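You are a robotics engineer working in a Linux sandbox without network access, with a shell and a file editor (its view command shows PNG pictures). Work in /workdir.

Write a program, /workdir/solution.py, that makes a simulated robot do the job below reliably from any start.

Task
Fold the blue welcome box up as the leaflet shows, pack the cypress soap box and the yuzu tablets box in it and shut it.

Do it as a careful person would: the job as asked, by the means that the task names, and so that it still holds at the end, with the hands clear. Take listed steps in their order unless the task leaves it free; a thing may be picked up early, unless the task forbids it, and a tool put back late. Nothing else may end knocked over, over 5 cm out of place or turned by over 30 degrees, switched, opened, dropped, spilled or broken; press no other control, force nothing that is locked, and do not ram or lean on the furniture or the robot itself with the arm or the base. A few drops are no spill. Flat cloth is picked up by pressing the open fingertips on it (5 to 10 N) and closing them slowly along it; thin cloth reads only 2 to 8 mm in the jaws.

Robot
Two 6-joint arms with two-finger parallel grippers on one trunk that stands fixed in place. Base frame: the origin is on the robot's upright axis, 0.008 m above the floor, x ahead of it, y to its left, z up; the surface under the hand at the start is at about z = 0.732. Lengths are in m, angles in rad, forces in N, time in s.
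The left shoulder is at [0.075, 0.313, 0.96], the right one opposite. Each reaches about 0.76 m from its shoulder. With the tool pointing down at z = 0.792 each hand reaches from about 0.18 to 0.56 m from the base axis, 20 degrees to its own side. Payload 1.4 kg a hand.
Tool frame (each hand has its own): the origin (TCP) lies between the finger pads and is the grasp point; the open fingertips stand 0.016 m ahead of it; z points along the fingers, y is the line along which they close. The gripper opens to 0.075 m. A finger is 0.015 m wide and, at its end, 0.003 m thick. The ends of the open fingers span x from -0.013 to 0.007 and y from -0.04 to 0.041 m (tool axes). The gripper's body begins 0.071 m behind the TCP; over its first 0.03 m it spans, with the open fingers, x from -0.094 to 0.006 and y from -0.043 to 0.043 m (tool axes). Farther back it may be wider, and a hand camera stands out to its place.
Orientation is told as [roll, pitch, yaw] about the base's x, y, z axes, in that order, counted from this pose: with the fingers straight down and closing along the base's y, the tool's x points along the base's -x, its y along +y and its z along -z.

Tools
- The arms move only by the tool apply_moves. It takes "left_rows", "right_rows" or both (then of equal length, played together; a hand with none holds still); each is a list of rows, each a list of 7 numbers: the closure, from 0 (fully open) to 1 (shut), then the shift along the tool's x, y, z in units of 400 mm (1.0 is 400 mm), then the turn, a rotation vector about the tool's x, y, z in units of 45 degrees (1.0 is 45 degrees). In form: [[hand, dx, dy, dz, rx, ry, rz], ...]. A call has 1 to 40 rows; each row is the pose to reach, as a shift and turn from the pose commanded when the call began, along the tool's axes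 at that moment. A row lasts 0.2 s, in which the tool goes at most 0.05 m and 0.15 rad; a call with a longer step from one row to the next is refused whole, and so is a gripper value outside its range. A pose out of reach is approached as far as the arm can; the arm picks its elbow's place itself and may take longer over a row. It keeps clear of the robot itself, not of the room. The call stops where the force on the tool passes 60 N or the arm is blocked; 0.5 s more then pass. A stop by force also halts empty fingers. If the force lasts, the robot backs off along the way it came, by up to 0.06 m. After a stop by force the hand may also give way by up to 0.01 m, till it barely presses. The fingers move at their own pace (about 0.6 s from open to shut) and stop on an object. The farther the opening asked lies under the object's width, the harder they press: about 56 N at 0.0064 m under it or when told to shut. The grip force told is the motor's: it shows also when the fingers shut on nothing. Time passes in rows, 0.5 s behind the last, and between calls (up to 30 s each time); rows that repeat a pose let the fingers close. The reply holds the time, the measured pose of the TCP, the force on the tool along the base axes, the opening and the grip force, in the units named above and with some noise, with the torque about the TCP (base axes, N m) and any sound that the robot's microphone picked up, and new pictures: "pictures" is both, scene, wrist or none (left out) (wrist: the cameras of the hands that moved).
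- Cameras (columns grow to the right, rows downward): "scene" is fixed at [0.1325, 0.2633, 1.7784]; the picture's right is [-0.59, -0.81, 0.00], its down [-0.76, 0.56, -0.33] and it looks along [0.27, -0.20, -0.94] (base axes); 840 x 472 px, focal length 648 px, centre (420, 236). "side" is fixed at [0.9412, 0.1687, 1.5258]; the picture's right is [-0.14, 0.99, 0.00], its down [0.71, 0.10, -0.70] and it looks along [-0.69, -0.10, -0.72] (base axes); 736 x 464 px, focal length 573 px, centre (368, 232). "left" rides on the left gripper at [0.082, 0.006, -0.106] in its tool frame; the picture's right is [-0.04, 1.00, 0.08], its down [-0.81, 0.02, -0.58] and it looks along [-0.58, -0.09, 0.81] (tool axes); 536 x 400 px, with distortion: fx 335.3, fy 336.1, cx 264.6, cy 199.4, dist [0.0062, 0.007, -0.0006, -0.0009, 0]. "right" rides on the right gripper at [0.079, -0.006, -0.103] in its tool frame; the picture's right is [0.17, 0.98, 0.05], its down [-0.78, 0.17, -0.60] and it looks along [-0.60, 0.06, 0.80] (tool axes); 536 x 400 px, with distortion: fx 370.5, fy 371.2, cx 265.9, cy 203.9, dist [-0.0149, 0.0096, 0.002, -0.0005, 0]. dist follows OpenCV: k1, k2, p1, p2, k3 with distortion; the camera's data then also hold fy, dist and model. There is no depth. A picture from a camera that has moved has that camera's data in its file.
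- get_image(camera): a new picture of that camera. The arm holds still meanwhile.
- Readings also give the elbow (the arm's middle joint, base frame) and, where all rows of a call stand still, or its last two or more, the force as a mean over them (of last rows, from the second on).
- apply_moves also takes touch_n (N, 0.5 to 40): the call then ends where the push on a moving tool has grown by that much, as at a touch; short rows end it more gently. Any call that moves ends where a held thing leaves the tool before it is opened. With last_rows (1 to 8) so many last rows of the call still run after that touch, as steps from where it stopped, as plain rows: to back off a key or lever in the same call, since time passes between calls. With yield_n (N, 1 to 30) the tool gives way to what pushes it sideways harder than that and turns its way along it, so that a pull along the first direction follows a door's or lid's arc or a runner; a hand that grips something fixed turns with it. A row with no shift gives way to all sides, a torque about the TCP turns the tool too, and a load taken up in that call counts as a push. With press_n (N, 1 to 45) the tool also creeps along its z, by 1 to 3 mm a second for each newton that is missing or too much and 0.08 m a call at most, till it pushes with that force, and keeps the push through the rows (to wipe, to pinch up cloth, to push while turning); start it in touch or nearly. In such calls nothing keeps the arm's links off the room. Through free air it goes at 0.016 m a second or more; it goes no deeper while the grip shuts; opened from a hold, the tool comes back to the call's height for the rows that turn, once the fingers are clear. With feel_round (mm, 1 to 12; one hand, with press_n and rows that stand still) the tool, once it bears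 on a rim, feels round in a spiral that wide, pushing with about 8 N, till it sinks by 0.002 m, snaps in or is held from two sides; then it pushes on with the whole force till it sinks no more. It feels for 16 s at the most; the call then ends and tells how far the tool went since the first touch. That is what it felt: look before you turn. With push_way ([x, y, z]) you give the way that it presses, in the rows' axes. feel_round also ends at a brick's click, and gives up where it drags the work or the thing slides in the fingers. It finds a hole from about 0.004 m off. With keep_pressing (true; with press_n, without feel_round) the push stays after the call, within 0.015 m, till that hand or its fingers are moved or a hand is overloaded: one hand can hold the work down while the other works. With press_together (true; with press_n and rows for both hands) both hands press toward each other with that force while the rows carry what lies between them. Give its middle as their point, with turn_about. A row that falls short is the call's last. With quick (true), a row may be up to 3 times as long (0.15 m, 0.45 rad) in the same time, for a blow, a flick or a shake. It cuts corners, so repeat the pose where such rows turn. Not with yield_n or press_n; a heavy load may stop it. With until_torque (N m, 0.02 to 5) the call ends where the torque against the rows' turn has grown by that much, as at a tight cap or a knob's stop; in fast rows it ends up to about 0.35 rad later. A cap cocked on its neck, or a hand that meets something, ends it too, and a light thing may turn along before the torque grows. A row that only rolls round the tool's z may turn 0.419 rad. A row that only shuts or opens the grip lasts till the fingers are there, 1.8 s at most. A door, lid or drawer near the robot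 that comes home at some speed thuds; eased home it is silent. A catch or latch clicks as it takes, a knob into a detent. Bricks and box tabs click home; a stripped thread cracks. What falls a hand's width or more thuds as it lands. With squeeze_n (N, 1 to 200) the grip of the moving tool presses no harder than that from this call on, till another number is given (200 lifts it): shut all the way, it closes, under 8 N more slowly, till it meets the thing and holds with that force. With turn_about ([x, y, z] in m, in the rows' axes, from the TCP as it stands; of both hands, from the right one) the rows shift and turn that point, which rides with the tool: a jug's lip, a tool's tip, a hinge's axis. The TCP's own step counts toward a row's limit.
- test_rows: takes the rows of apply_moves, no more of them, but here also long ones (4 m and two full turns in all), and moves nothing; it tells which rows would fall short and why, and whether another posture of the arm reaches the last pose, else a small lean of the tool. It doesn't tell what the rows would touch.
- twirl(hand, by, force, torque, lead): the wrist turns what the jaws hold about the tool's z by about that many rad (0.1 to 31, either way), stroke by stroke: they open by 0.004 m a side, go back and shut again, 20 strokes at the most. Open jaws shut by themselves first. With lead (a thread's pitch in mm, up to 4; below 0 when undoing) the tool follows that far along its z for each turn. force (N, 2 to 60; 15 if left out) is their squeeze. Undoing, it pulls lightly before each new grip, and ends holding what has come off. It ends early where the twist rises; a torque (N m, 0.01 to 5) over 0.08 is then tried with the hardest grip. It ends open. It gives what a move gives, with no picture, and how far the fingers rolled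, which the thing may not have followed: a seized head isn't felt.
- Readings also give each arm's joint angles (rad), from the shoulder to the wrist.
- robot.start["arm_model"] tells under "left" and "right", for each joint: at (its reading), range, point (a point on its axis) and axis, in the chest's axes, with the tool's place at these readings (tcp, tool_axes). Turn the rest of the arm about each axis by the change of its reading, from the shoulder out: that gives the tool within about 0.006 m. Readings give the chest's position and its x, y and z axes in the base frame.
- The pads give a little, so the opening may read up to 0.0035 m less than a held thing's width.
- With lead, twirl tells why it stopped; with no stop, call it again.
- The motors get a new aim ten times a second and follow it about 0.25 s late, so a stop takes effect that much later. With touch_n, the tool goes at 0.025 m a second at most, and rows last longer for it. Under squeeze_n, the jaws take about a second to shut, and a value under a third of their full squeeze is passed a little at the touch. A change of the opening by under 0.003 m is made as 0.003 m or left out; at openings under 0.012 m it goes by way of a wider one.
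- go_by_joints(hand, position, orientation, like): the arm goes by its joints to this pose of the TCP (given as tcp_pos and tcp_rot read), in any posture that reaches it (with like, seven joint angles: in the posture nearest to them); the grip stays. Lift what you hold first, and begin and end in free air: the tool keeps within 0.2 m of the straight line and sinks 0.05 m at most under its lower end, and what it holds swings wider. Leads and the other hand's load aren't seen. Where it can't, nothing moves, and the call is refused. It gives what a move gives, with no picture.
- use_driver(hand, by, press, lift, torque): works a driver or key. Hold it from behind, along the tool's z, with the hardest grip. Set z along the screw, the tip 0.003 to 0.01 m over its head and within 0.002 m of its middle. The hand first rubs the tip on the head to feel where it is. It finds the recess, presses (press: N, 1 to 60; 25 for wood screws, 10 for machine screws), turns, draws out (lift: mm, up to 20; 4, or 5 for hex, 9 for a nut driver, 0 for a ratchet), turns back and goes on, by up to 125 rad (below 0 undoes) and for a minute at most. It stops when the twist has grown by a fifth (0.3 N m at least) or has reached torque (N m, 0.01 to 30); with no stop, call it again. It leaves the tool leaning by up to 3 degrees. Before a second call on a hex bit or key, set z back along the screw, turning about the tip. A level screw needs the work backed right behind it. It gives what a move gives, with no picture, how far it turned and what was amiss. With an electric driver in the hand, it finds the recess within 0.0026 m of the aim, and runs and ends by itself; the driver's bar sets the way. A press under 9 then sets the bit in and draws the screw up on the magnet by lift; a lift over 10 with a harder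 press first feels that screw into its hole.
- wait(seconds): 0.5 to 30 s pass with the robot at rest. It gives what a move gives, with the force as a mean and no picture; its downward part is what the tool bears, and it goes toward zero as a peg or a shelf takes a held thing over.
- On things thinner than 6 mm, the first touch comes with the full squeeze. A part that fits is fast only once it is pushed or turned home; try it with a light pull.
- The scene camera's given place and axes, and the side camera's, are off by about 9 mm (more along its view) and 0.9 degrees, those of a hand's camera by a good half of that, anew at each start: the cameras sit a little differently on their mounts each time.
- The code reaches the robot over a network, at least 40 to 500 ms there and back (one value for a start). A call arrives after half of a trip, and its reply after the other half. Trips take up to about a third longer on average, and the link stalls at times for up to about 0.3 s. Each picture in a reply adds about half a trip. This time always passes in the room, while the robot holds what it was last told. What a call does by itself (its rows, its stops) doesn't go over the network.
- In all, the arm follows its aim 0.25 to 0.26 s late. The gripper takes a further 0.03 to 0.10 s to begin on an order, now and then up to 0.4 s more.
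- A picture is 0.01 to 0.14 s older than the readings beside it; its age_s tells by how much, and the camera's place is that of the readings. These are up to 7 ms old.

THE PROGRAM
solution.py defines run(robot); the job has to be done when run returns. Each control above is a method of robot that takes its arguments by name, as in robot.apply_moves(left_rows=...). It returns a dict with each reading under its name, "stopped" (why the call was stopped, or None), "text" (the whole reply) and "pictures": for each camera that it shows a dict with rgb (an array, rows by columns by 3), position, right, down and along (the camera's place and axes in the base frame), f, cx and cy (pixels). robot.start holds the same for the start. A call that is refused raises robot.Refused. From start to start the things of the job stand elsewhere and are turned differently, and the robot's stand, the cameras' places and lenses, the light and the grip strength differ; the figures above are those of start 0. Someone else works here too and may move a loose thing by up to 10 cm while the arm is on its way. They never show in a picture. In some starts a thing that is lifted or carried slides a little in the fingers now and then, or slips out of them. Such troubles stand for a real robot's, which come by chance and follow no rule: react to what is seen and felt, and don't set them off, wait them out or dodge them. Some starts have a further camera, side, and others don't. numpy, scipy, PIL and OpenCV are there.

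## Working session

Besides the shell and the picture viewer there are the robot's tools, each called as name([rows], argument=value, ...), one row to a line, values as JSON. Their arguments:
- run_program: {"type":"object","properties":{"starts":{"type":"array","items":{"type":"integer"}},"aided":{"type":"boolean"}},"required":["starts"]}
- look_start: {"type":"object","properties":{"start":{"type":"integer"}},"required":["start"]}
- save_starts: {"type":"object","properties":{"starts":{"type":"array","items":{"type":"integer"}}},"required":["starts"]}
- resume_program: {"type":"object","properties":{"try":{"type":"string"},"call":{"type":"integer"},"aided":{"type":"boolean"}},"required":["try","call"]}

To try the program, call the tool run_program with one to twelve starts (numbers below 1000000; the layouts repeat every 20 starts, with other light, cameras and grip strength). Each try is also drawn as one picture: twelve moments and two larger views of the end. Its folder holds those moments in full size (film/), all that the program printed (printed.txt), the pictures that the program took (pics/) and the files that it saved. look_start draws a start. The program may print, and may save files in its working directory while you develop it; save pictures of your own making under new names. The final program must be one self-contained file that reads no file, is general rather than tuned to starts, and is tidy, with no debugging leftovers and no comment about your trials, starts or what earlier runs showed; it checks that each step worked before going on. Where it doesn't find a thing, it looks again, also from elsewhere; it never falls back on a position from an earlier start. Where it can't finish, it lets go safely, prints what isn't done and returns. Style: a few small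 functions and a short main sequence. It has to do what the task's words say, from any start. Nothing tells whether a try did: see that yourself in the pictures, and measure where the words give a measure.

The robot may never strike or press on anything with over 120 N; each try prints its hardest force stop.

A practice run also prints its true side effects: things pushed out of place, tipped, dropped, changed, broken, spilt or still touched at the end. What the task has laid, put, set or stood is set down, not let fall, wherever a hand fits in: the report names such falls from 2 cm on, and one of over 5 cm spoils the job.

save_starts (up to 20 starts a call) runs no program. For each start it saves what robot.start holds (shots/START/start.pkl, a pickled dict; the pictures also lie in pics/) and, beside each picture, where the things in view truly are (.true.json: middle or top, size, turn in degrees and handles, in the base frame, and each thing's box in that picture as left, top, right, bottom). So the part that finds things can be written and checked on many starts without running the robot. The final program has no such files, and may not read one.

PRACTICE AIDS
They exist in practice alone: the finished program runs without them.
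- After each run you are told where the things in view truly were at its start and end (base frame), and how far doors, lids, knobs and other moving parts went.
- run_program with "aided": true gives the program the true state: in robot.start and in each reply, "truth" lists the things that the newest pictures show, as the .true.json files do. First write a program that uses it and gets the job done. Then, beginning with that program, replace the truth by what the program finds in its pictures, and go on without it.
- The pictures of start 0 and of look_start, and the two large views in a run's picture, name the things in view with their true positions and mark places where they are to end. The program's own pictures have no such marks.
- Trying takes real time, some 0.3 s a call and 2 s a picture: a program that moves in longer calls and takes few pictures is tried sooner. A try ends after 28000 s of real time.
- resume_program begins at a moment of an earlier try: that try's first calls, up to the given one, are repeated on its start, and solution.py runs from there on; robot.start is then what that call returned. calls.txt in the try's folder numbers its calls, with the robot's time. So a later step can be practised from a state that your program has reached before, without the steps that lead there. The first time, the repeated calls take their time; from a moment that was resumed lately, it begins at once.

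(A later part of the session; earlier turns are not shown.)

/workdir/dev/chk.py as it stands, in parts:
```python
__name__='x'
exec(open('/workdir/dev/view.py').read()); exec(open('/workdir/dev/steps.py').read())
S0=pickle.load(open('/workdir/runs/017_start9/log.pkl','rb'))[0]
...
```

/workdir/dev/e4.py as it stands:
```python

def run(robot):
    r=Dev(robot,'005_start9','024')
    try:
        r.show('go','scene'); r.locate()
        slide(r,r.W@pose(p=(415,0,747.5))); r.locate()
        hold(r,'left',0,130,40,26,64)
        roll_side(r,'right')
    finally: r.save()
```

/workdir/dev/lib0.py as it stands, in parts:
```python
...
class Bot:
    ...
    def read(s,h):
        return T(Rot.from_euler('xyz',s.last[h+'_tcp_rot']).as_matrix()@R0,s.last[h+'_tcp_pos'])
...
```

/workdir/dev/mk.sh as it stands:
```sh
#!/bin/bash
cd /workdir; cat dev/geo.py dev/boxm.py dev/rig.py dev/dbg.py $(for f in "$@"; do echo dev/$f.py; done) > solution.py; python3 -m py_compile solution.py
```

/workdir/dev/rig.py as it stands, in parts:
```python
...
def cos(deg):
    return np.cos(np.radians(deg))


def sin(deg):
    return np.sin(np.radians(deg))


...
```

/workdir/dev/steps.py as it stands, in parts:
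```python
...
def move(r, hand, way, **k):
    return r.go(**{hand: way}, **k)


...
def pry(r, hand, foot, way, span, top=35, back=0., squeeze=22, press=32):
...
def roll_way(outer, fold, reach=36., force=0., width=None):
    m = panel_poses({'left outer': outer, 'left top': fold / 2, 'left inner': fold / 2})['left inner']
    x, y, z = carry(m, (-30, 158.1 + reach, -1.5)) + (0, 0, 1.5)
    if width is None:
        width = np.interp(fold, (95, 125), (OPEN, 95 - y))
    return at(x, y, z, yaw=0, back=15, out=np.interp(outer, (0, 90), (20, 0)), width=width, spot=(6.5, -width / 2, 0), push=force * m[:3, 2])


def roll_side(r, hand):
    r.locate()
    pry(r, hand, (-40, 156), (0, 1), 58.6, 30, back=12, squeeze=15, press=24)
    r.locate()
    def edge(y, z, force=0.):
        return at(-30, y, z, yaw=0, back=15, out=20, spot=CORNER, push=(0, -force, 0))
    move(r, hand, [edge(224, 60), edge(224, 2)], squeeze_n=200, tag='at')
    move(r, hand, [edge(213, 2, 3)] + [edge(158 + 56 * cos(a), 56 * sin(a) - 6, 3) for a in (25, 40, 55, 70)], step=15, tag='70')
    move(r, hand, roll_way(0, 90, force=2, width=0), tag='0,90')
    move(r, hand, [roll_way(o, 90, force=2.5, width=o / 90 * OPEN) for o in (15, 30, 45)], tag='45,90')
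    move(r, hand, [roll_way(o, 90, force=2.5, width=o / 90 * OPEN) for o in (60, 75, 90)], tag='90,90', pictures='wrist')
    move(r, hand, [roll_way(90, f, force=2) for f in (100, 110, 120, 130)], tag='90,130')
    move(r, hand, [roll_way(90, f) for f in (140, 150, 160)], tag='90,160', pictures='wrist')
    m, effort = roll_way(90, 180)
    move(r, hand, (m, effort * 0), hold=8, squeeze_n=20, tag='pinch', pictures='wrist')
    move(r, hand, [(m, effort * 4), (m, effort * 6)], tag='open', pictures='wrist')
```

```bash
cd /workdir && python3 - <<'E'
s=open('dev/steps.py').read()
s=s.replace("pry(r, hand, (-40, 156), (0, 1), 58.6, 30, back=12, squeeze=15, press=24)","pry(r, hand, (-36, 155), (0, 1), 59.6, 30, squeeze=18)")
s=s.replace("    move(r, hand, roll_way(0, 90, force=2, width=0), tag='0,90')\n","""    move(r, hand, [edge(200, 35), edge(222, 22), edge(222, 2)], tag='again')
    move(r, hand, [edge(211, 2, 3)] + [edge(158 + 56 * cos(a), 56 * sin(a) - 22, 3) for a in (30, 45, 60, 75)] + [roll_way(0, 90, force=2, width=0)], tag='0,90')
""")
open('dev/steps.py','w').write(s)
E
sed -i "/slide(r\|hold(r/d" dev/e4.py; dev/mk.sh steps e4
```

```text
(no output)
```

resume_program(try="026_start9", call=73, aided=true)

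```text
start 9: the program ran to its end; ended at 204 s after 16 calls; force stops 1, the hardest at 62 N; side effects: the hand isn't clear of welcome box; picture: runs/027_start9/film.png
truly, at the start (base frame, m): blue welcome box middle [0.345, 0.054, 0.749], turned -93.0 degrees; cypress soap box middle [0.515, -0.247, 0.757], turned 140.0 degrees; blue welcome box inside top [0.349, 0.054, 0.751], turned -93.0 degrees; yuzu tablets box middle [0.573, 0.34, 0.756], turned 129.0 degrees; blue welcome box left inner wall middle [0.356, 0.24, 0.749], turned to -0.0 degrees (shut 90.0, open 0.0); blue welcome box right inner wall middle [0.334, -0.132, 0.749], turned to -0.0 degrees (shut 90.0, open 0.0); blue welcome box left wall top middle [0.354, 0.208, 0.749], turned to -0.0 degrees (shut 90.0, open 0.0); blue welcome box right wall top middle [0.336, -0.101, 0.749], turned to -0.0 degrees (shut 90.0, open 0.0); blue welcome box left front ear middle [0.273, 0.171, 0.749], turned to -0.0 degrees (shut 90.0, open 0.0); blue welcome box left outer wall middle [0.352, 0.176, 0.749], turned to -0.0 degrees (shut 90.0, open 0.0); blue welcome box right outer wall middle [0.338, -0.068, 0.749], turned to -0.0 degrees (shut 90.0, open 0.0); blue welcome box right front ear middle [0.26, -0.054, 0.749], turned to -0.0 degrees (shut 90.0, open 0.0); blue welcome box right back ear middle [0.418, -0.063, 0.749], turned to 0.0 degrees (shut 90.0, open 0.0); blue welcome box left back ear middle [0.431, 0.161, 0.749], turned to 0.0 degrees (shut 90.0, open 0.0)
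truly, at the end (base frame, m): blue welcome box middle [0.394, -0.026, 0.757], turned -107.0 degrees; cypress soap box middle [0.515, -0.247, 0.757], turned 140.0 degrees; blue welcome box inside top [0.398, -0.027, 0.758], turned -107.0 degrees; yuzu tablets box middle [0.573, 0.34, 0.756], turned 129.0 degrees; blue welcome box left wall top middle [0.44, 0.121, 0.749], turned to 12.6 degrees (shut 90.0, open 0.0); blue welcome box left inner wall middle [0.449, 0.151, 0.75], turned to 1.3 degrees (shut 90.0, open 0.0); blue welcome box left outer wall middle [0.43, 0.091, 0.755], turned to -16.0 degrees (shut 90.0, open 0.0); blue welcome box right back ear middle [0.415, -0.132, 0.786], turned to 79.7 degrees (shut 90.0, open 0.0); blue welcome box right front ear middle [0.329, -0.105, 0.784], turned to 81.4 degrees (shut 90.0, open 0.0); blue welcome box back wall middle [0.46, -0.047, 0.78], turned to 52.4 degrees (shut 90.0, open 0.0); blue welcome box left front ear middle [0.383, 0.072, 0.795], turned to 83.2 degrees (shut 90.0, open 0.0); blue welcome box right outer wall middle [0.358, -0.143, 0.75], turned to 1.3 degrees (shut 90.0, open 0.0); blue welcome box front wall middle [0.336, -0.009, 0.784], turned to 71.0 degrees (shut 90.0, open 0.0); blue welcome box left back ear middle [0.469, 0.045, 0.797], turned to 84.9 degrees (shut 90.0, open 0.0); blue welcome box right wall top middle [0.349, -0.173, 0.749], turned to 1.2 degrees (shut 90.0, open 0.0); blue welcome box lid middle [0.508, -0.066, 0.84], turned to -4.1 degrees (shut 90.0, open 0.0)
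truly, parts that move: blue welcome box left inner wall turns from 90 (shut) to 0 (open) degrees: -0 at the start, -0 to 7.5 on the way, 1.3 at the end; blue welcome box right inner wall turns from 90 (shut) to 0 (open) degrees: -0 at the start, -0 to 1.3 on the way, 1.2 at the end; blue welcome box left wall top turns from 90 (shut) to 0 (open) degrees: -0 at the start, -0 to 24.3 on the way, 12.6 at the end; blue welcome box right wall top turns from 90 (shut) to 0 (open) degrees: -0 at the start, -0.4 to 1.3 on the way, 1.2 at the end; blue welcome box left front ear turns from 90 (shut) to 0 (open) degrees: -0 at the start, -0 to 83.4 on the way, 83.2 at the end; blue welcome box left outer wall turns from 90 (shut) to 0 (open) degrees: -0 at the start, -46.4 to 0.3 on the way, -16 at the end; blue welcome box right outer wall turns from 90 (shut) to 0 (open) degrees: -0 at the start, -2.6 to 11.6 on the way, 1.3 at the end; blue welcome box right front ear turns from 90 (shut) to 0 (open) degrees: -0 at the start, -0 to 81.6 on the way, 81.4 at the end
#1 go: front=71 back=68 lfe=83 lbe=85 lw=64 rfe=82 rbe=84 | box 50,-7,0,0,0| l 41,123,0 e42,48,-107 r 54,141,82 e54,-89,-88 w50
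#4 shut: back=46 || r 17,77,-5 e53,-108,-6 w48
#5 tilt: back=40 rbe=113 || r 25,71,1 e61,-110,-17
#6 off: back=52 rbe=84 rw=6 || r 13,82,35 e49,-105,-75
  ! 7 at stopped in row 6 (right hand): the force on the tool passed its limit at 62 N (the readings are from after the stop); the commanded pose is now the me
#7 at: back=46 lo=-46 lt=24 li=8 rbe=60 ro=12 rw=16 | box -1,-7,19,-7,12| r 13,101,8 e0,0,0 w10
#8 70: lo=-18 lt=12 li=1 ro=-3 rw=46 | box -20,-54,28,-17,2| r -24,158,37 e0,-19,-11
#9 again: lo=-7 ro=2 rw=48 | box -14,-103,3,-17,2| r -17,207,5 e7,-15,1
#10 0,90: lo=-17 ro=-2 | box -21,-39,26,-16,1| r -21,142,32 e2,-15,-11
#11 45,90: back=52 rbe=80 ro=1 rw=23 | box -19,-32,8,-16,3| r -21,115,64 e2,-13,-11
#12 90,90:  | box -19,-32,8,-16,3| r -22,84,52 e1,-6,-16
#13 90,130: lid=-4 | box -19,-32,8,-16,3| r -19,77,27 e5,0,-15
#14 90,160:  | box -19,-32,8,-16,3| r -16,74,20 e8,-9,-9
#15 pinch:  | box -19,-32,8,-16,3| r -16,81,15 e7,-9,-10
#16 open:  | box -19,-32,8,-16,3| r -16,80,15 e8,-10,-10
n0 66 {'front': 71, 'back': 52, 'lid': -4, 'tuck': -1, 'lfe': 83, 'lbe': 85, 'lo': -16, 'lt': 13, 'li': 1, 'lw': 64, 'rfe': 81, 'rbe': 80, 'ro': 1, 'rt': 1, 'ri': 1, 'rw': 23}
```

```bash
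cd /workdir && ls dev runs | head -100
```

```text
dev:
boxm.py
cal.pkl
cal0.pkl
chk.py
crop.py
dbg.py
e1.py
e2.py
e3.py
e4.py
fit0.py
geo.py
kin.py
lib0.py
mk.sh
mkcal.py
mont.py
rig.py
steps.py
t.py
view.py

runs:
003_start9
004_start9
005_start18
005_start9
006_start9
007_start9
008_start9
009_start9
010_start9
011_start9
012_start9
013_start9
014_start9
015_start9
016_start9
017_start9
018_start9
019_start9
020_start9
021_start9
022_start9
023_start9
024_start9
025_start9
026_start9
027_start9
```

```bash
cd /workdir && cat dev/geo.py dev/boxm.py dev/rig.py dev/dbg.py
```

```text
import cv2
import numpy as np
from scipy.spatial.transform import Rotation

inv, norm = np.linalg.inv, np.linalg.norm
HANDS = ('left', 'right')
SIDE = {'left': 1, 'right': -1}
DOWN = np.diag([-1., 1., -1.])


def turn(axis, deg):
    x, y, z = axis
    k = np.array([[0, -z, y], [z, 0, -x], [-y, x, 0]], float)
    a = np.radians(deg)
    return np.eye(3) + np.sin(a) * k + (1 - np.cos(a)) * k @ k


def rx(deg):
    return turn((1, 0, 0), deg)


def ry(deg):
    return turn((0, 1, 0), deg)


def rz(deg):
    return turn((0, 0, 1), deg)


def from_vec(v):
    n = norm(v)
    return turn(np.asarray(v) / n, n) if n > 1e-12 else np.eye(3)


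def to_vec(r):
    return Rotation.from_matrix(r).as_rotvec(degrees=True)


def pose(r=np.eye(3), p=(0, 0, 0)):
    m = np.eye(4)
    m[:3, :3], m[:3, 3] = r, p
    return m


def nudge(v):
    """The pose for a shift v[:3] and a rotation vector v[3:]."""
    return pose(from_vec(v[3:6]), v[:3])


def about(point, axis, deg):
    r = turn(axis, deg)
    return pose(r, point - r @ point)


def carry(m, points):
    return np.asarray(points, float) @ m[:3, :3].T + m[:3, 3]


def between(a, b, s):
    return pose(a[:3, :3] @ from_vec(s * to_vec(a[:3, :3].T @ b[:3, :3])), a[:3, 3] * (1 - s) + b[:3, 3] * s)


def gap(a, b):
    """The distance and the angle between two poses."""
    return norm(a[:3, 3] - b[:3, 3]), norm(to_vec(a[:3, :3].T @ b[:3, :3]))


def read_pose(reply, hand):
    r = Rotation.from_euler('xyz', reply[hand + '_tcp_rot']).as_matrix()
    return pose(r @ DOWN, 1000 * np.array(reply[hand + '_tcp_pos']))


def camera_pose(pic):
    r = Rotation.from_matrix(np.stack([pic['right'], pic['down'], pic['along']], 1)).as_matrix()
    return pose(r, 1000 * np.array(pic['position']))


def project(pic, cam, points):
    p = (np.asarray(points, float) - cam[:3, 3]) @ cam[:3, :3]
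    z = np.maximum(p[..., 2], 1.)
    x, y = p[..., 0] / z, p[..., 1] / z
    k1, k2, p1, p2 = pic.get('dist', np.zeros(5))[:4]
    r = np.minimum(x * x + y * y, 2.)
    f, near = 1 + k1 * r + k2 * r * r, r < 2
    x, y = (x * f + near * (2 * p1 * x * y + p2 * (r + 2 * x * x)),
            y * f + near * (p1 * (r + 2 * y * y) + 2 * p2 * x * y))
    return np.stack([pic['f'] * x + pic['cx'] - .5, pic.get('fy', pic['f']) * y + pic['cy'] - .5], -1)


def sample(image, uv):
    uv = np.clip(uv, -1e4, 1e4).astype(np.float32)
    return cv2.remap(image, uv[..., 0], uv[..., 1], cv2.INTER_LINEAR)


class Chain:
    """An arm's kinematics."""
    USED = [0, 1, 3, 4, 5, 6]

    def __init__(self, start, hand):
        m, chest = start['arm_model'][hand], np.array(start['chest position'])
        self.at, self.range = (np.degrees(m[k])[self.USED] for k in ('at', 'range'))
        self.points = 1000 * (np.array(m['point'])[self.USED] + chest)
        self.axes = np.array([a / norm(a) for a in np.array(m['axis'])[self.USED]])
        self.tool = pose(Rotation.from_matrix(np.array(m['tool_axes']).T).as_matrix(), 1000 * (m['tcp'] + chest))

    def links(self, q):
        m, out = np.eye(4), []
        for point, axis, deg in zip(self.points, self.axes, q - self.at):
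            m = m @ about(point, axis, deg)
            out.append(m)
        return np.array(out)

    def forward(self, q):
        return self.links(q)[-1] @ self.tool

    def joints(self, q):
        """The tool's pose, and a point and the axis of each joint."""
        ms = self.links(q)
        return (ms[-1] @ self.tool, np.einsum('nij,nj->ni', ms[:, :3, :3], self.points) + ms[:, :3, 3],
                np.einsum('nij,nj->ni', ms[:, :3, :3], self.axes))

    def inverse(self, goal, q):
        """The joint angles near q for a pose, and by how much they miss it."""
        for _ in range(30):
            m, points, axes = self.joints(q)
            miss = np.r_[goal[:3, 3] - m[:3, 3], 3 * to_vec(goal[:3, :3] @ m[:3, :3].T)]
            if norm(miss) < .02:
                break
            j = np.vstack([np.radians(np.cross(axes, m[:3, 3] - points)).T, 3 * axes.T])
            step = np.linalg.solve(j.T @ j + 1e-3 * np.eye(6), j.T @ miss)
            q = np.clip(q + step * min(1, 25 / np.abs(step).max()), *self.range.T)
        return q, norm(miss)


def read_joints(chain, reply, hand):
    return chain.inverse(read_pose(reply, hand), np.degrees(reply[hand + '_joint angles'])[Chain.USED])[0]

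CARD = 3.


def blank_panels():
    """name: (parent, hinge point, hinge axis, outline, which sides of the outline are cut edges)."""
    def mirrored(half):
        return half + [(x, -y) for x, y in half[::-1]]

    corner = [(238, 77.4), (246.5, 76), (254.5, 70.8), (259.6, 62.7), (260.9, 54)]
    out = {'floor': (None, (0, 0), (0, 0, 1), mirrored([(-51.5, 93.2), (51.5, 93.2)]), []),
           'front': ('floor', (-51.5, 0), (0, 1, 0),
                     mirrored([(-109.4, 11), (-109.4, 90), (-51.5, 90)]), [0, 4]),
           'back': ('floor', (51.5, 0), (0, -1, 0), mirrored([(51.5, 90), (109.5, 90)]), []),
           'lid': ('back', (109.5, 0), (0, -1, 0), mirrored([(109.5, 82.2), (209, 82.2)]), []),
           'tuck': ('lid', (209, 0), (0, -1, 0), mirrored([(209, 77.3)] + corner), range(11))}
    ear = [(54.8, 90), (54.8, 134.7), (57.8, 137.7), (91.7, 137.7), (106, 113.2), (107.9, 90)]
    wing = [(111.2, 82.2), (117.6, 99.8), (128.1, 112.1), (140, 121.9), (155, 131.1), (185.9, 131.1), (202.4, 82.2)]
    for hand, s in SIDE.items():
        for name, parent, y, outline, cut in (
                ('front ear', 'front', 90, [(-x, y) for x, y in ear], [2, 3, 4]),
                ('back ear', 'back', 90, ear, [2, 3, 4]),
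                ('wing', 'lid', 82.2, wing, range(6)),
                ('outer', 'floor', 93.2, [(-52.8, 93.2), (-52.8, 151.4), (52.8, 151.4), (52.8, 93.2)], []),
                ('top', hand + ' outer', 151.4, [(-49, 151.4), (-49, 158.1), (49, 158.1), (49, 151.4)], []),
                ('inner', hand + ' top', 158.1,
                 [(-48.8, 158.1), (-46, 214.6), (-11, 214.6), (11, 214.6), (46, 214.6), (48.8, 158.1)], [0, 1, 3, 4])):
            out[f'{hand} {name}'] = (parent, (0, s * y), (s, 0, 0), [(x, s * v) for x, v in outline], cut)
    return {k: (parent, np.r_[at, 0.], axis, np.c_[outline, np.zeros(len(outline))], cut)
            for k, (parent, at, axis, outline, cut) in out.items()}


PANELS = blank_panels()


def panel_poses(folds):
    out = {None: np.eye(4)}
    for name, (parent, at, axis, _, _) in PANELS.items():
        out[name] = out[parent] @ about(at, axis, folds.get(name, 0.))
    return out


def edge_points():
    """Points along the cut edges, their outward normals and their panels' numbers."""
    rows = []
    for n, (_, _, _, outline, cut) in enumerate(PANELS.values()):
        for i in cut:
            a, b = outline[i], outline[(i + 1) % len(outline)]
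            out = np.cross(b - a, (0, 0, 1)) / norm(b - a)
            out *= np.sign(out @ (a - outline.mean(0)))
            count = max(1, int(norm(b - a) / 4))
            rows += [np.r_[a + (b - a) * (k + 1) / (count + 1), out, n, i] for k in range(count)]
    for s in (1, -1):
        rows += [np.r_[x, s * y, 0, 0, s * o, 0, 0, o] for x in (-7, -2.5, 2.5, 7) for y, o in ((84.6, 1), (89.1, -1))]
        rows += [np.r_[10.7 * o, s * 86.8, 0, -o, 0, 0, 0, 2] for o in (1, -1)]
    rows = np.array(rows)
    return rows[:, :3], rows[:, 3:6], rows[:, 6].astype(int), rows[:, 7].astype(int)


EDGE, EDGE_OUT, EDGE_PANEL, EDGE_ID = edge_points()

TIP = 16.3
OPEN = 75.
MASSES = np.array([.1, 1.47, .98, .47, .4, .65])
SAG = np.array([0, .05, .05, .35, .1, 0])
PLAY = np.array([0, 0, 0, .12, .1, 0])
STIFF = np.array([80, 80, 80, 30, 15, 15])


MIRROR = np.diag([1., -1., 1., 1.])
OTHER = {'left': 'right', 'right': 'left'}


def at(x, y, z, yaw=-90., out=0., back=0., width=0., spot=(0, 0, 0), push=(0, 0, 0)):
    return pose(ry(-back) @ rx(-out) @ rz(yaw) @ DOWN, (x, y, z)) @ pose(p=-np.array(spot, float)), np.r_[width, push]


def cos(deg):
    return np.cos(np.radians(deg))


def sin(deg):
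    return np.sin(np.radians(deg))


class Arm:
    def __init__(self, start, hand):
        self.hand, self.chain = hand, Chain(start, hand)
        self.offsets, self.base = np.zeros(6), np.eye(4)
        self.q = read_joints(self.chain, start, hand)
        self.sent, self.q_sent = read_pose(start, hand), self.q
        self.goal, self.effort = None, np.r_[1000 * start[hand + '_gripper_width'], 0, 0, 0]

    def bend(self, q):
        tool, p, axes = self.chain.joints(q)
        middles = np.array([p[1], *(p[1:4] + p[2:5]) / 2, p[5], carry(tool, (-44, 0, -85))])
        load = np.array([np.cross(MASSES[j:] @ (middles[j:] - p[j]), (0, 0, -.00981)) @ axes[j] for j in range(6)])
        return SAG * load + PLAY * np.tanh(load / .03)

    def tip(self, q=None):
        q = self.q if q is None else q
        return self.base @ self.chain.forward(q + self.offsets + self.bend(q)) @ pose(p=(0, 0, TIP))

    def aim(self):
        return self.tip(self.q_sent) if self.goal is None else self.goal

    def solve(self, tip, push, q):
        tip = inv(self.base) @ tip
        true, miss = self.chain.inverse(tip @ pose(p=(0, 0, -TIP)), q + self.offsets)
        _, points, axes = self.chain.joints(true)
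        give = np.cross(axes, tip[:3, 3] - points) @ (push @ self.base[:3, :3]) / 1000 * (np.degrees(1 / STIFF) + SAG)
        return true - self.offsets - self.bend(true - self.offsets) + give, miss


class Rig:
    def __init__(self, robot):
        self.robot, self.reply, self.frame = robot, robot.start, np.eye(4)
        self.arms = {hand: Arm(robot.start, hand) for hand in HANDS}

    def note(self, reply, tag=''):
        if 'left_tcp_pos' in reply:
            self.reply = reply
            for hand, arm in self.arms.items():
                arm.q = read_joints(arm.chain, reply, hand)
        return reply

    def own(self, hand, m):
        m = inv(self.frame) @ m
        return m if hand == 'left' else MIRROR @ m @ MIRROR

    def here(self, hand, shift=(0, 0, 0), width=None):
        arm = self.arms[hand]
        return pose(p=shift) @ self.own(hand, arm.aim()), np.r_[arm.effort[0] if width is None else width, 0, 0, 0]

    def plan(self, ways, step, pace, tag):
        """For each hand, rows of joint angles, commanded pose, wanted pose and effort."""
        rows = {h: [(a.q_sent, a.sent, a.aim(), a.effort)] for h, a in self.arms.items() if h in ways}
        for i in range(max(map(len, ways.values()))):
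            legs = {}
            for h, way in ways.items():
                goal, effort = way[min(i, len(way) - 1)]
                legs[h] = (*rows[h][-1][2:], self.frame @ (goal if h == 'left' else MIRROR @ goal @ MIRROR),
                           np.r_[effort[0], self.frame[:3, :3] @ (effort[1:] * (1, SIDE[h], 1))])
            count = 1 + int(max(max(*np.divide(gap(a, b), (step * pace, 7 * pace)), norm((e - f)[1:]) / 6 / pace) for a, e, b, f in legs.values()))
            for s in np.arange(1, count + 1) / count:
                new = {}
                for h, (a, e, b, f) in legs.items():
                    tip, effort = between(a, b, s), e + s * (f - e)
                    q, miss = self.arms[h].solve(tip, effort[1:], rows[h][-1][0])
                    if miss > 1 and s == 1: print('  out of reach', tag, h, round(miss), q.round())
                    new[h] = (rows[h][-1][0], q, tip, effort)
                parts = 1 + int(max(max(np.divide(gap(rows[h][-1][1], self.arms[h].chain.forward(new[h][1])), (45 * pace, 7.8 * pace))) for h in ways))
                for h, (was, q, tip, effort) in new.items():
                    rows[h] += [(p, self.arms[h].chain.forward(p), tip, effort) for p in np.linspace(was, q, parts + 1)[1:]]
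        return {h: r[1:] for h, r in rows.items()}

    def go(self, left=None, right=None, step=35., hold=0, tag='', **options):
        ways = {h: w if isinstance(w, list) else [w] for h, w in (('left', left), ('right', right)) if w is not None}
        plan = {h: rows + rows[-1:] * hold for h, rows in self.plan(ways, step, 3 if options.get('quick') else 1, tag).items()}
        total = max(map(len, plan.values()))
        for i in range(0, total, 40):
            args = {}
            for h in ways:
                steps = [(inv(self.arms[h].sent) @ m, effort[0]) for _, m, _, effort in plan[h][i:i + 40]]
                args[h + '_rows'] = [[float(np.clip(1 - w / OPEN, 0, 1)), *(m[:3, 3] / 400).tolist(),
                                      *(to_vec(m[:3, :3]) / 45).tolist()] for m, w in steps]
            reply = self.robot.apply_moves(**args, **options)
            for h in ways:
                arm = self.arms[h]
                arm.q_sent, arm.sent, arm.goal, arm.effort = plan[h][min(total, i + 40) - 1]
            self.note(reply, tag)
            short = [h for h in ways if reply['stopped'] or f'{h} hand out of reach' in reply['text']]
            if short:
                for h in short:
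                    arm = self.arms[h]
                    arm.q_sent, arm.sent, arm.goal = arm.q, read_pose(reply, h), None
                    arm.effort = arm.effort * (1, 0, 0, 0)
                break
        return reply

import pickle, time, glob
np.set_printoptions(precision=1, suppress=True, linewidth=200)
TN = {'front': 'front wall', 'back': 'back wall', 'lid': 'lid', 'tuck': 'tuck flap'}
for _h in HANDS:
    TN.update({f'{_h} {a}': f'{_h} {b}' for a, b in (('front ear', 'front ear'), ('back ear', 'back ear'), ('outer', 'outer wall'), ('top', 'wall top'), ('inner', 'inner wall'), ('wing', 'lid wing'))})
KNOWN = ('time', 'left_', 'right_', 'left joints', 'right joints', 'chest', 'taken', 'stops so far')
def ints(v): return ','.join(str(int(round(x))) for x in v)
def short(k): return ''.join(w[0] for w in k.split()) if ' ' in k else k
class Dev(Rig):
    moved = HANDS
    def __init__(self, robot, cal, prev=None):
        self.log, self.truth, self.shown, self.n0 = [], {}, {}, 0
        if 'arm_model' not in robot.start:
            robot.start['arm_model'] = pickle.load(open(f'/workdir/runs/{cal}/log.pkl', 'rb'))[0]['arm_model']
        Rig.__init__(self, robot)
        C = pickle.load(open('/workdir/dev/cal0.pkl', 'rb'))
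        for h, a in self.arms.items():
            a.offsets, a.base, a.mount = C[cal, h]['off'], C[cal, h]['base'], C[cal, h]['mount']
        self.W = C[cal, h]['W']
        if prev:
            L = pickle.load(open(glob.glob(f'/workdir/runs/{prev}*')[0] + '/log.pkl', 'rb'))
            e = min((e for e in L if 'time' in e), key=lambda e: abs(e['time'] - robot.start['time']))
            self.frame, self.truth, self.n0 = e['frame'], e['alltruth'], e['n']
            for h, a in self.arms.items(): a.q_sent, a.sent, a.goal, a.effort = e['sent'][h]
        self.note(robot.start, 'start')
    def note(self, reply, tag=''):
        Rig.note(self, reply)
        self.fresh = set()
        for t in reply.get('truth') or []:
            self.truth[t['name']] = t; self.fresh.add(t['name'])
        for l in reply['text'].split('\n'):
            if not l.startswith(KNOWN): print('  !', len(self.log), tag, l.replace('out of reach, approached as far as the arm can', '')[:150])
        A = self.arms
        self.log.append(dict(reply, pictures=reply.get('pictures') or {}, tag=tag, n=self.n0 + len(self.log), frame=self.frame, alltruth=dict(self.truth), tbox=self.box(), tfolds=self.folds(),
                             qs={h: A[h].q for h in A}, ws={h: 1000 * self.reply[h + '_gripper_width'] for h in A}, cal={h: (A[h].offsets, A[h].base, A[h].mount) for h in A}, sent={h: (A[h].q_sent, A[h].sent, A[h].goal, A[h].effort) for h in A}))
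        return reply
    def go(self, left=None, right=None, **k):
        self.moved = [h for h, w in (('left', left), ('right', right)) if w is not None]
        o = Rig.go(self, left, right, **k)
        if k.get('tag'): self.show(k['tag'])
        return o
    def folds(self):
        return {k: self.truth.get('blue welcome box ' + v, {}).get('now', 0.) for k, v in TN.items()}
    def box(self):
        t = self.truth['blue welcome box']
        return self.W @ pose(rz(t['yaw'] + 90), 1000 * np.array(t['centre']) - [0, 0, 1.5])
    def locate(self):
        self.frame = self.box(); self.frame[2, 3] = 0
    def show(self, tag, *cams):
        fr = set(self.fresh)
        for c in cams:
            self.note(self.robot.get_image(camera=c), tag); fr |= self.fresh
        f = self.folds(); b = inv(self.frame) @ self.box()
        ch = {k: v for k, v in f.items() if abs(v - self.shown.get(k, 0)) > 1.5}; self.shown.update(ch)
        s = ' '.join(f"{short(k)}={v:.0f}" for k, v in ch.items())
        e = ' '.join(f"{h[0]} {ints(self.own(h, a.tip())[:3, 3])} e{ints((self.own(h, a.tip()) - self.own(h, a.aim()))[:3, 3])}" + (f" w{1000 * self.reply[h + '_gripper_width']:.0f}" if abs(1000 * self.reply[h + '_gripper_width'] - a.effort[0]) > 2 else '') for h, a in self.arms.items() if h in self.moved)
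        bb = [*b[:3, 3], to_vec(b[:3, :3])[2], self.truth['blue welcome box']['tilt']]
        print(f"#{len(self.log) - 1} {tag}: {s} |{' box ' + ints(bb) if max(map(abs, bb)) > 1.5 else ''}| {e}")
    def save(self):
        print('n0', self.n0, {short(k): round(v) for k, v in self.folds().items()})
        pickle.dump(self.log, open('log.pkl', 'wb'))
```

```bash
cd /workdir && cat dev/steps.py dev/e4.py dev/mk.sh
```

```text
CORNER = (6.5, 0, 0)
PARK = at(0, 230, 170, out=20, width=OPEN)


def move(r, hand, way, **k):
    return r.go(**{hand: way}, **k)


def hold(r, hand, x, y, out=35, force=14, width=60):
    k = dict(out=out, width=width, spot=CORNER)
    move(r, hand, [at(x, y + 50, 110, **k), at(x, y, 14, **k)], squeeze_n=200)
    move(r, hand, [at(x, y, CARD, **k), at(x, y, CARD, push=(0, 0, -force), **k)], step=6, tag='hold')


def let_go(r, hand):
    move(r, hand, [r.here(hand), r.here(hand, (0, 0, 15)), r.here(hand, (0, 40, 100))], step=25)


def pry(r, hand, foot, way, span, top=35, back=0., squeeze=22, press=32):
    def p(tilt, z, width, force=0., shut=False):
        m, effort = at(*foot, z, yaw=-90 * abs(way[0]), back=back + way[0] * tilt, out=-way[1] * tilt, width=width,
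                       spot=(6.5 * (back > 0), -sum(way) * width / 2, 0), push=(0, 0, -force))
        return m, effort * (.4 if shut else 1, 1, 1, 1)
    wide, level = span + 4, -np.degrees(CARD / span)
    move(r, hand, [p(level, 100, wide), p(level, 12, wide)], squeeze_n=200)
    move(r, hand, [p(level, CARD, wide), p(level, CARD, wide, press)], step=4)
    move(r, hand, p(level, CARD, span, press, True), hold=3, tag='shut', squeeze_n=squeeze)
    move(r, hand, [p(t, CARD, span - t * t / 200 * abs(way[0]), press, True) for t in np.linspace(5, top, 7)], hold=5, tag='tilt')
    move(r, hand, [p(12, CARD, span - 1, press * .6, True), p(12, CARD, wide, 8), p(12, CARD, wide, 2), p(12, CARD, wide), p(12, 20, wide), p(0, 110, wide)], tag='off')


def fold_back(r, hand, tops):
    def p(a, f=1.5):
        r = np.interp(a, (20, 90, 130, 170), (146, 145, 132, 130))
        return at(51.5 + r * cos(a), 98, r * sin(a) - np.interp(a, (20, 90, 130), (15, 15, 0)), out=50, push=(-f * sin(a), 0, f * cos(a)))
    hold(r, OTHER[hand], 0, 170, 40, 30, OPEN)
    r.locate()
    move(r, hand, [at(170, 170, 130, out=50), at(202, 105, 80, out=50), at(202, 98, 30, out=50)], tag='behind', squeeze_n=200)
    was = 20
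    for top in tops:
        move(r, hand, [p(a) for a in np.arange(top, was - 1, -8)[::-1]], hold=25, tag=f'push{top}'); was = top
    move(r, hand, [p(a, 0) for a in np.arange(top, 65, -10)], tag='back')
    move(r, hand, [at(120, 200, 140, out=50), PARK], tag='off')


def fold_front(r, hand, tops):
    k = dict(out=25, spot=CORNER)
    def p(a, f=4):
        r = np.interp(a, (20, 90, 130), (58, 58, 48))
        return at(-51.5 - r * cos(a), 25, r * sin(a) - np.interp(a, (20, 40, 90, 130), (15, 8, 8, 0)), push=(f * sin(max(a, 90)), 0, min(0, f * cos(a))), **k)
    def h(a, f=4):
        return at(0, 170, CARD, out=40, width=OPEN, spot=CORNER, push=(-f * sin(max(a, 90)), 0, -30))
    r.locate()
    move(r, hand, [at(-110, 100, 120, **k), at(-116, 25, 50, **k), at(-116, 25, 3, **k)], tag='before')
    was = 20
    for top in tops:
        A = np.arange(top, was - 1, -10)[::-1]; was = top
        r.go(**{hand: [p(a) for a in A], OTHER[hand]: [h(a) for a in A]}, tag=f'push{top}')
    move(r, hand, at(-13, 25, 34, push=(6, 0, -10), **k), hold=25, tag='press')
    r.go(**{hand: [p(a, 0) for a in np.arange(top, 85, -15)] + [at(-80, 25, 45, **k)], OTHER[hand]: h(0, 0)}, tag='back')
    move(r, hand, [at(-80, 60, 110, **k), PARK], tag='off')


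def slide(r, goal):
    way = lambda z, f=0: at(0, 135, z, out=38, width=50, spot=CORNER, push=(0, 0, -f))
    r.go([way(80), way(14)], [way(80), way(14)])
    r.go(way(CARD, 4), way(CARD, 4), step=6)
    r.frame = goal
    r.go(way(CARD, 4), way(CARD, 4), step=10)
    r.go([way(15), way(80)], [way(15), way(80)], step=15, tag='slid')


def ear_way(name, wall, e, force=0., off=3.):
    s = 1 if name == 'back' else -1
    m = panel_poses({name: wall, f'left {name} ear': e})[f'left {name} ear']
    yaw = np.interp(e, (30, 100), (-30, -90)) if s > 0 else -90
    return at(*carry(m, (s * 65, 128, -off)) + (0, 0, 1.5), yaw=yaw, out=np.interp(e, (60, 110), (54 if s > 0 else 30, 44)), back=np.interp(e, (0, 120), (-25 * (s < 0) * s, s * 12)), push=force * (m[:3, 2] if e < 90 else np.array([0, -1., 0])))


def fold_ear(r, hand, name, top=152):
    r.locate()
    wall = r.folds()[name]
    first = ear_way(name, wall, -20)
    move(r, hand, [shifted(first, 0, 80, 100), shifted(first, 0, 30, 20), first], squeeze_n=200, tag='at')
    move(r, hand, [ear_way(name, wall, e, 2) for e in np.arange(0, 91, 15)], tag='90')
    move(r, hand, [ear_way(name, wall, e, 2) for e in np.linspace(105, top, 4)], hold=15, tag='top')
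    move(r, hand, [ear_way(name, wall, e) for e in (130, 110, 90, 70)], tag='back')
    move(r, hand, r.here(hand, (0, 60, 60)))


def shifted(way, *shift):
    return pose(p=shift) @ way[0], way[1]


def roll_way(outer, fold, reach=36., force=0., width=None):
    m = panel_poses({'left outer': outer, 'left top': fold / 2, 'left inner': fold / 2})['left inner']
    x, y, z = carry(m, (-30, 158.1 + reach, -1.5)) + (0, 0, 1.5)
    if width is None:
        width = np.interp(fold, (95, 125), (OPEN, 95 - y))
    return at(x, y, z, yaw=0, back=15, out=np.interp(outer, (0, 90), (20, 0)), width=width, spot=(6.5, -width / 2, 0), push=force * m[:3, 2])


def roll_side(r, hand):
    r.locate()
    pry(r, hand, (-36, 155), (0, 1), 59.6, 30, squeeze=18)
    r.locate()
    def edge(y, z, force=0.):
        return at(-30, y, z, yaw=0, back=15, out=20, spot=CORNER, push=(0, -force, 0))
    move(r, hand, [edge(224, 60), edge(224, 2)], squeeze_n=200, tag='at')
    move(r, hand, [edge(213, 2, 3)] + [edge(158 + 56 * cos(a), 56 * sin(a) - 6, 3) for a in (25, 40, 55, 70)], step=15, tag='70')
    move(r, hand, [edge(200, 35), edge(222, 22), edge(222, 2)], tag='again')
    move(r, hand, [edge(211, 2, 3)] + [edge(158 + 56 * cos(a), 56 * sin(a) - 22, 3) for a in (30, 45, 60, 75)] + [roll_way(0, 90, force=2, width=0)], tag='0,90')
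    move(r, hand, [roll_way(o, 90, force=2.5, width=o / 90 * OPEN) for o in (15, 30, 45)], tag='45,90')
    move(r, hand, [roll_way(o, 90, force=2.5, width=o / 90 * OPEN) for o in (60, 75, 90)], tag='90,90', pictures='wrist')
    move(r, hand, [roll_way(90, f, force=2) for f in (100, 110, 120, 130)], tag='90,130')
    move(r, hand, [roll_way(90, f) for f in (140, 150, 160)], tag='90,160', pictures='wrist')
    m, effort = roll_way(90, 180)
    move(r, hand, (m, effort * 0), hold=8, squeeze_n=20, tag='pinch', pictures='wrist')
    move(r, hand, [(m, effort * 4), (m, effort * 6)], tag='open', pictures='wrist')

def run(robot):
    r=Dev(robot,'005_start9','024')
    try:
        r.show('go','scene'); r.locate()
        roll_side(r,'right')
    finally: r.save()
#!/bin/bash
cd /workdir; cat dev/geo.py dev/boxm.py dev/rig.py dev/dbg.py $(for f in "$@"; do echo dev/$f.py; done) > solution.py; python3 -m py_compile solution.py
```

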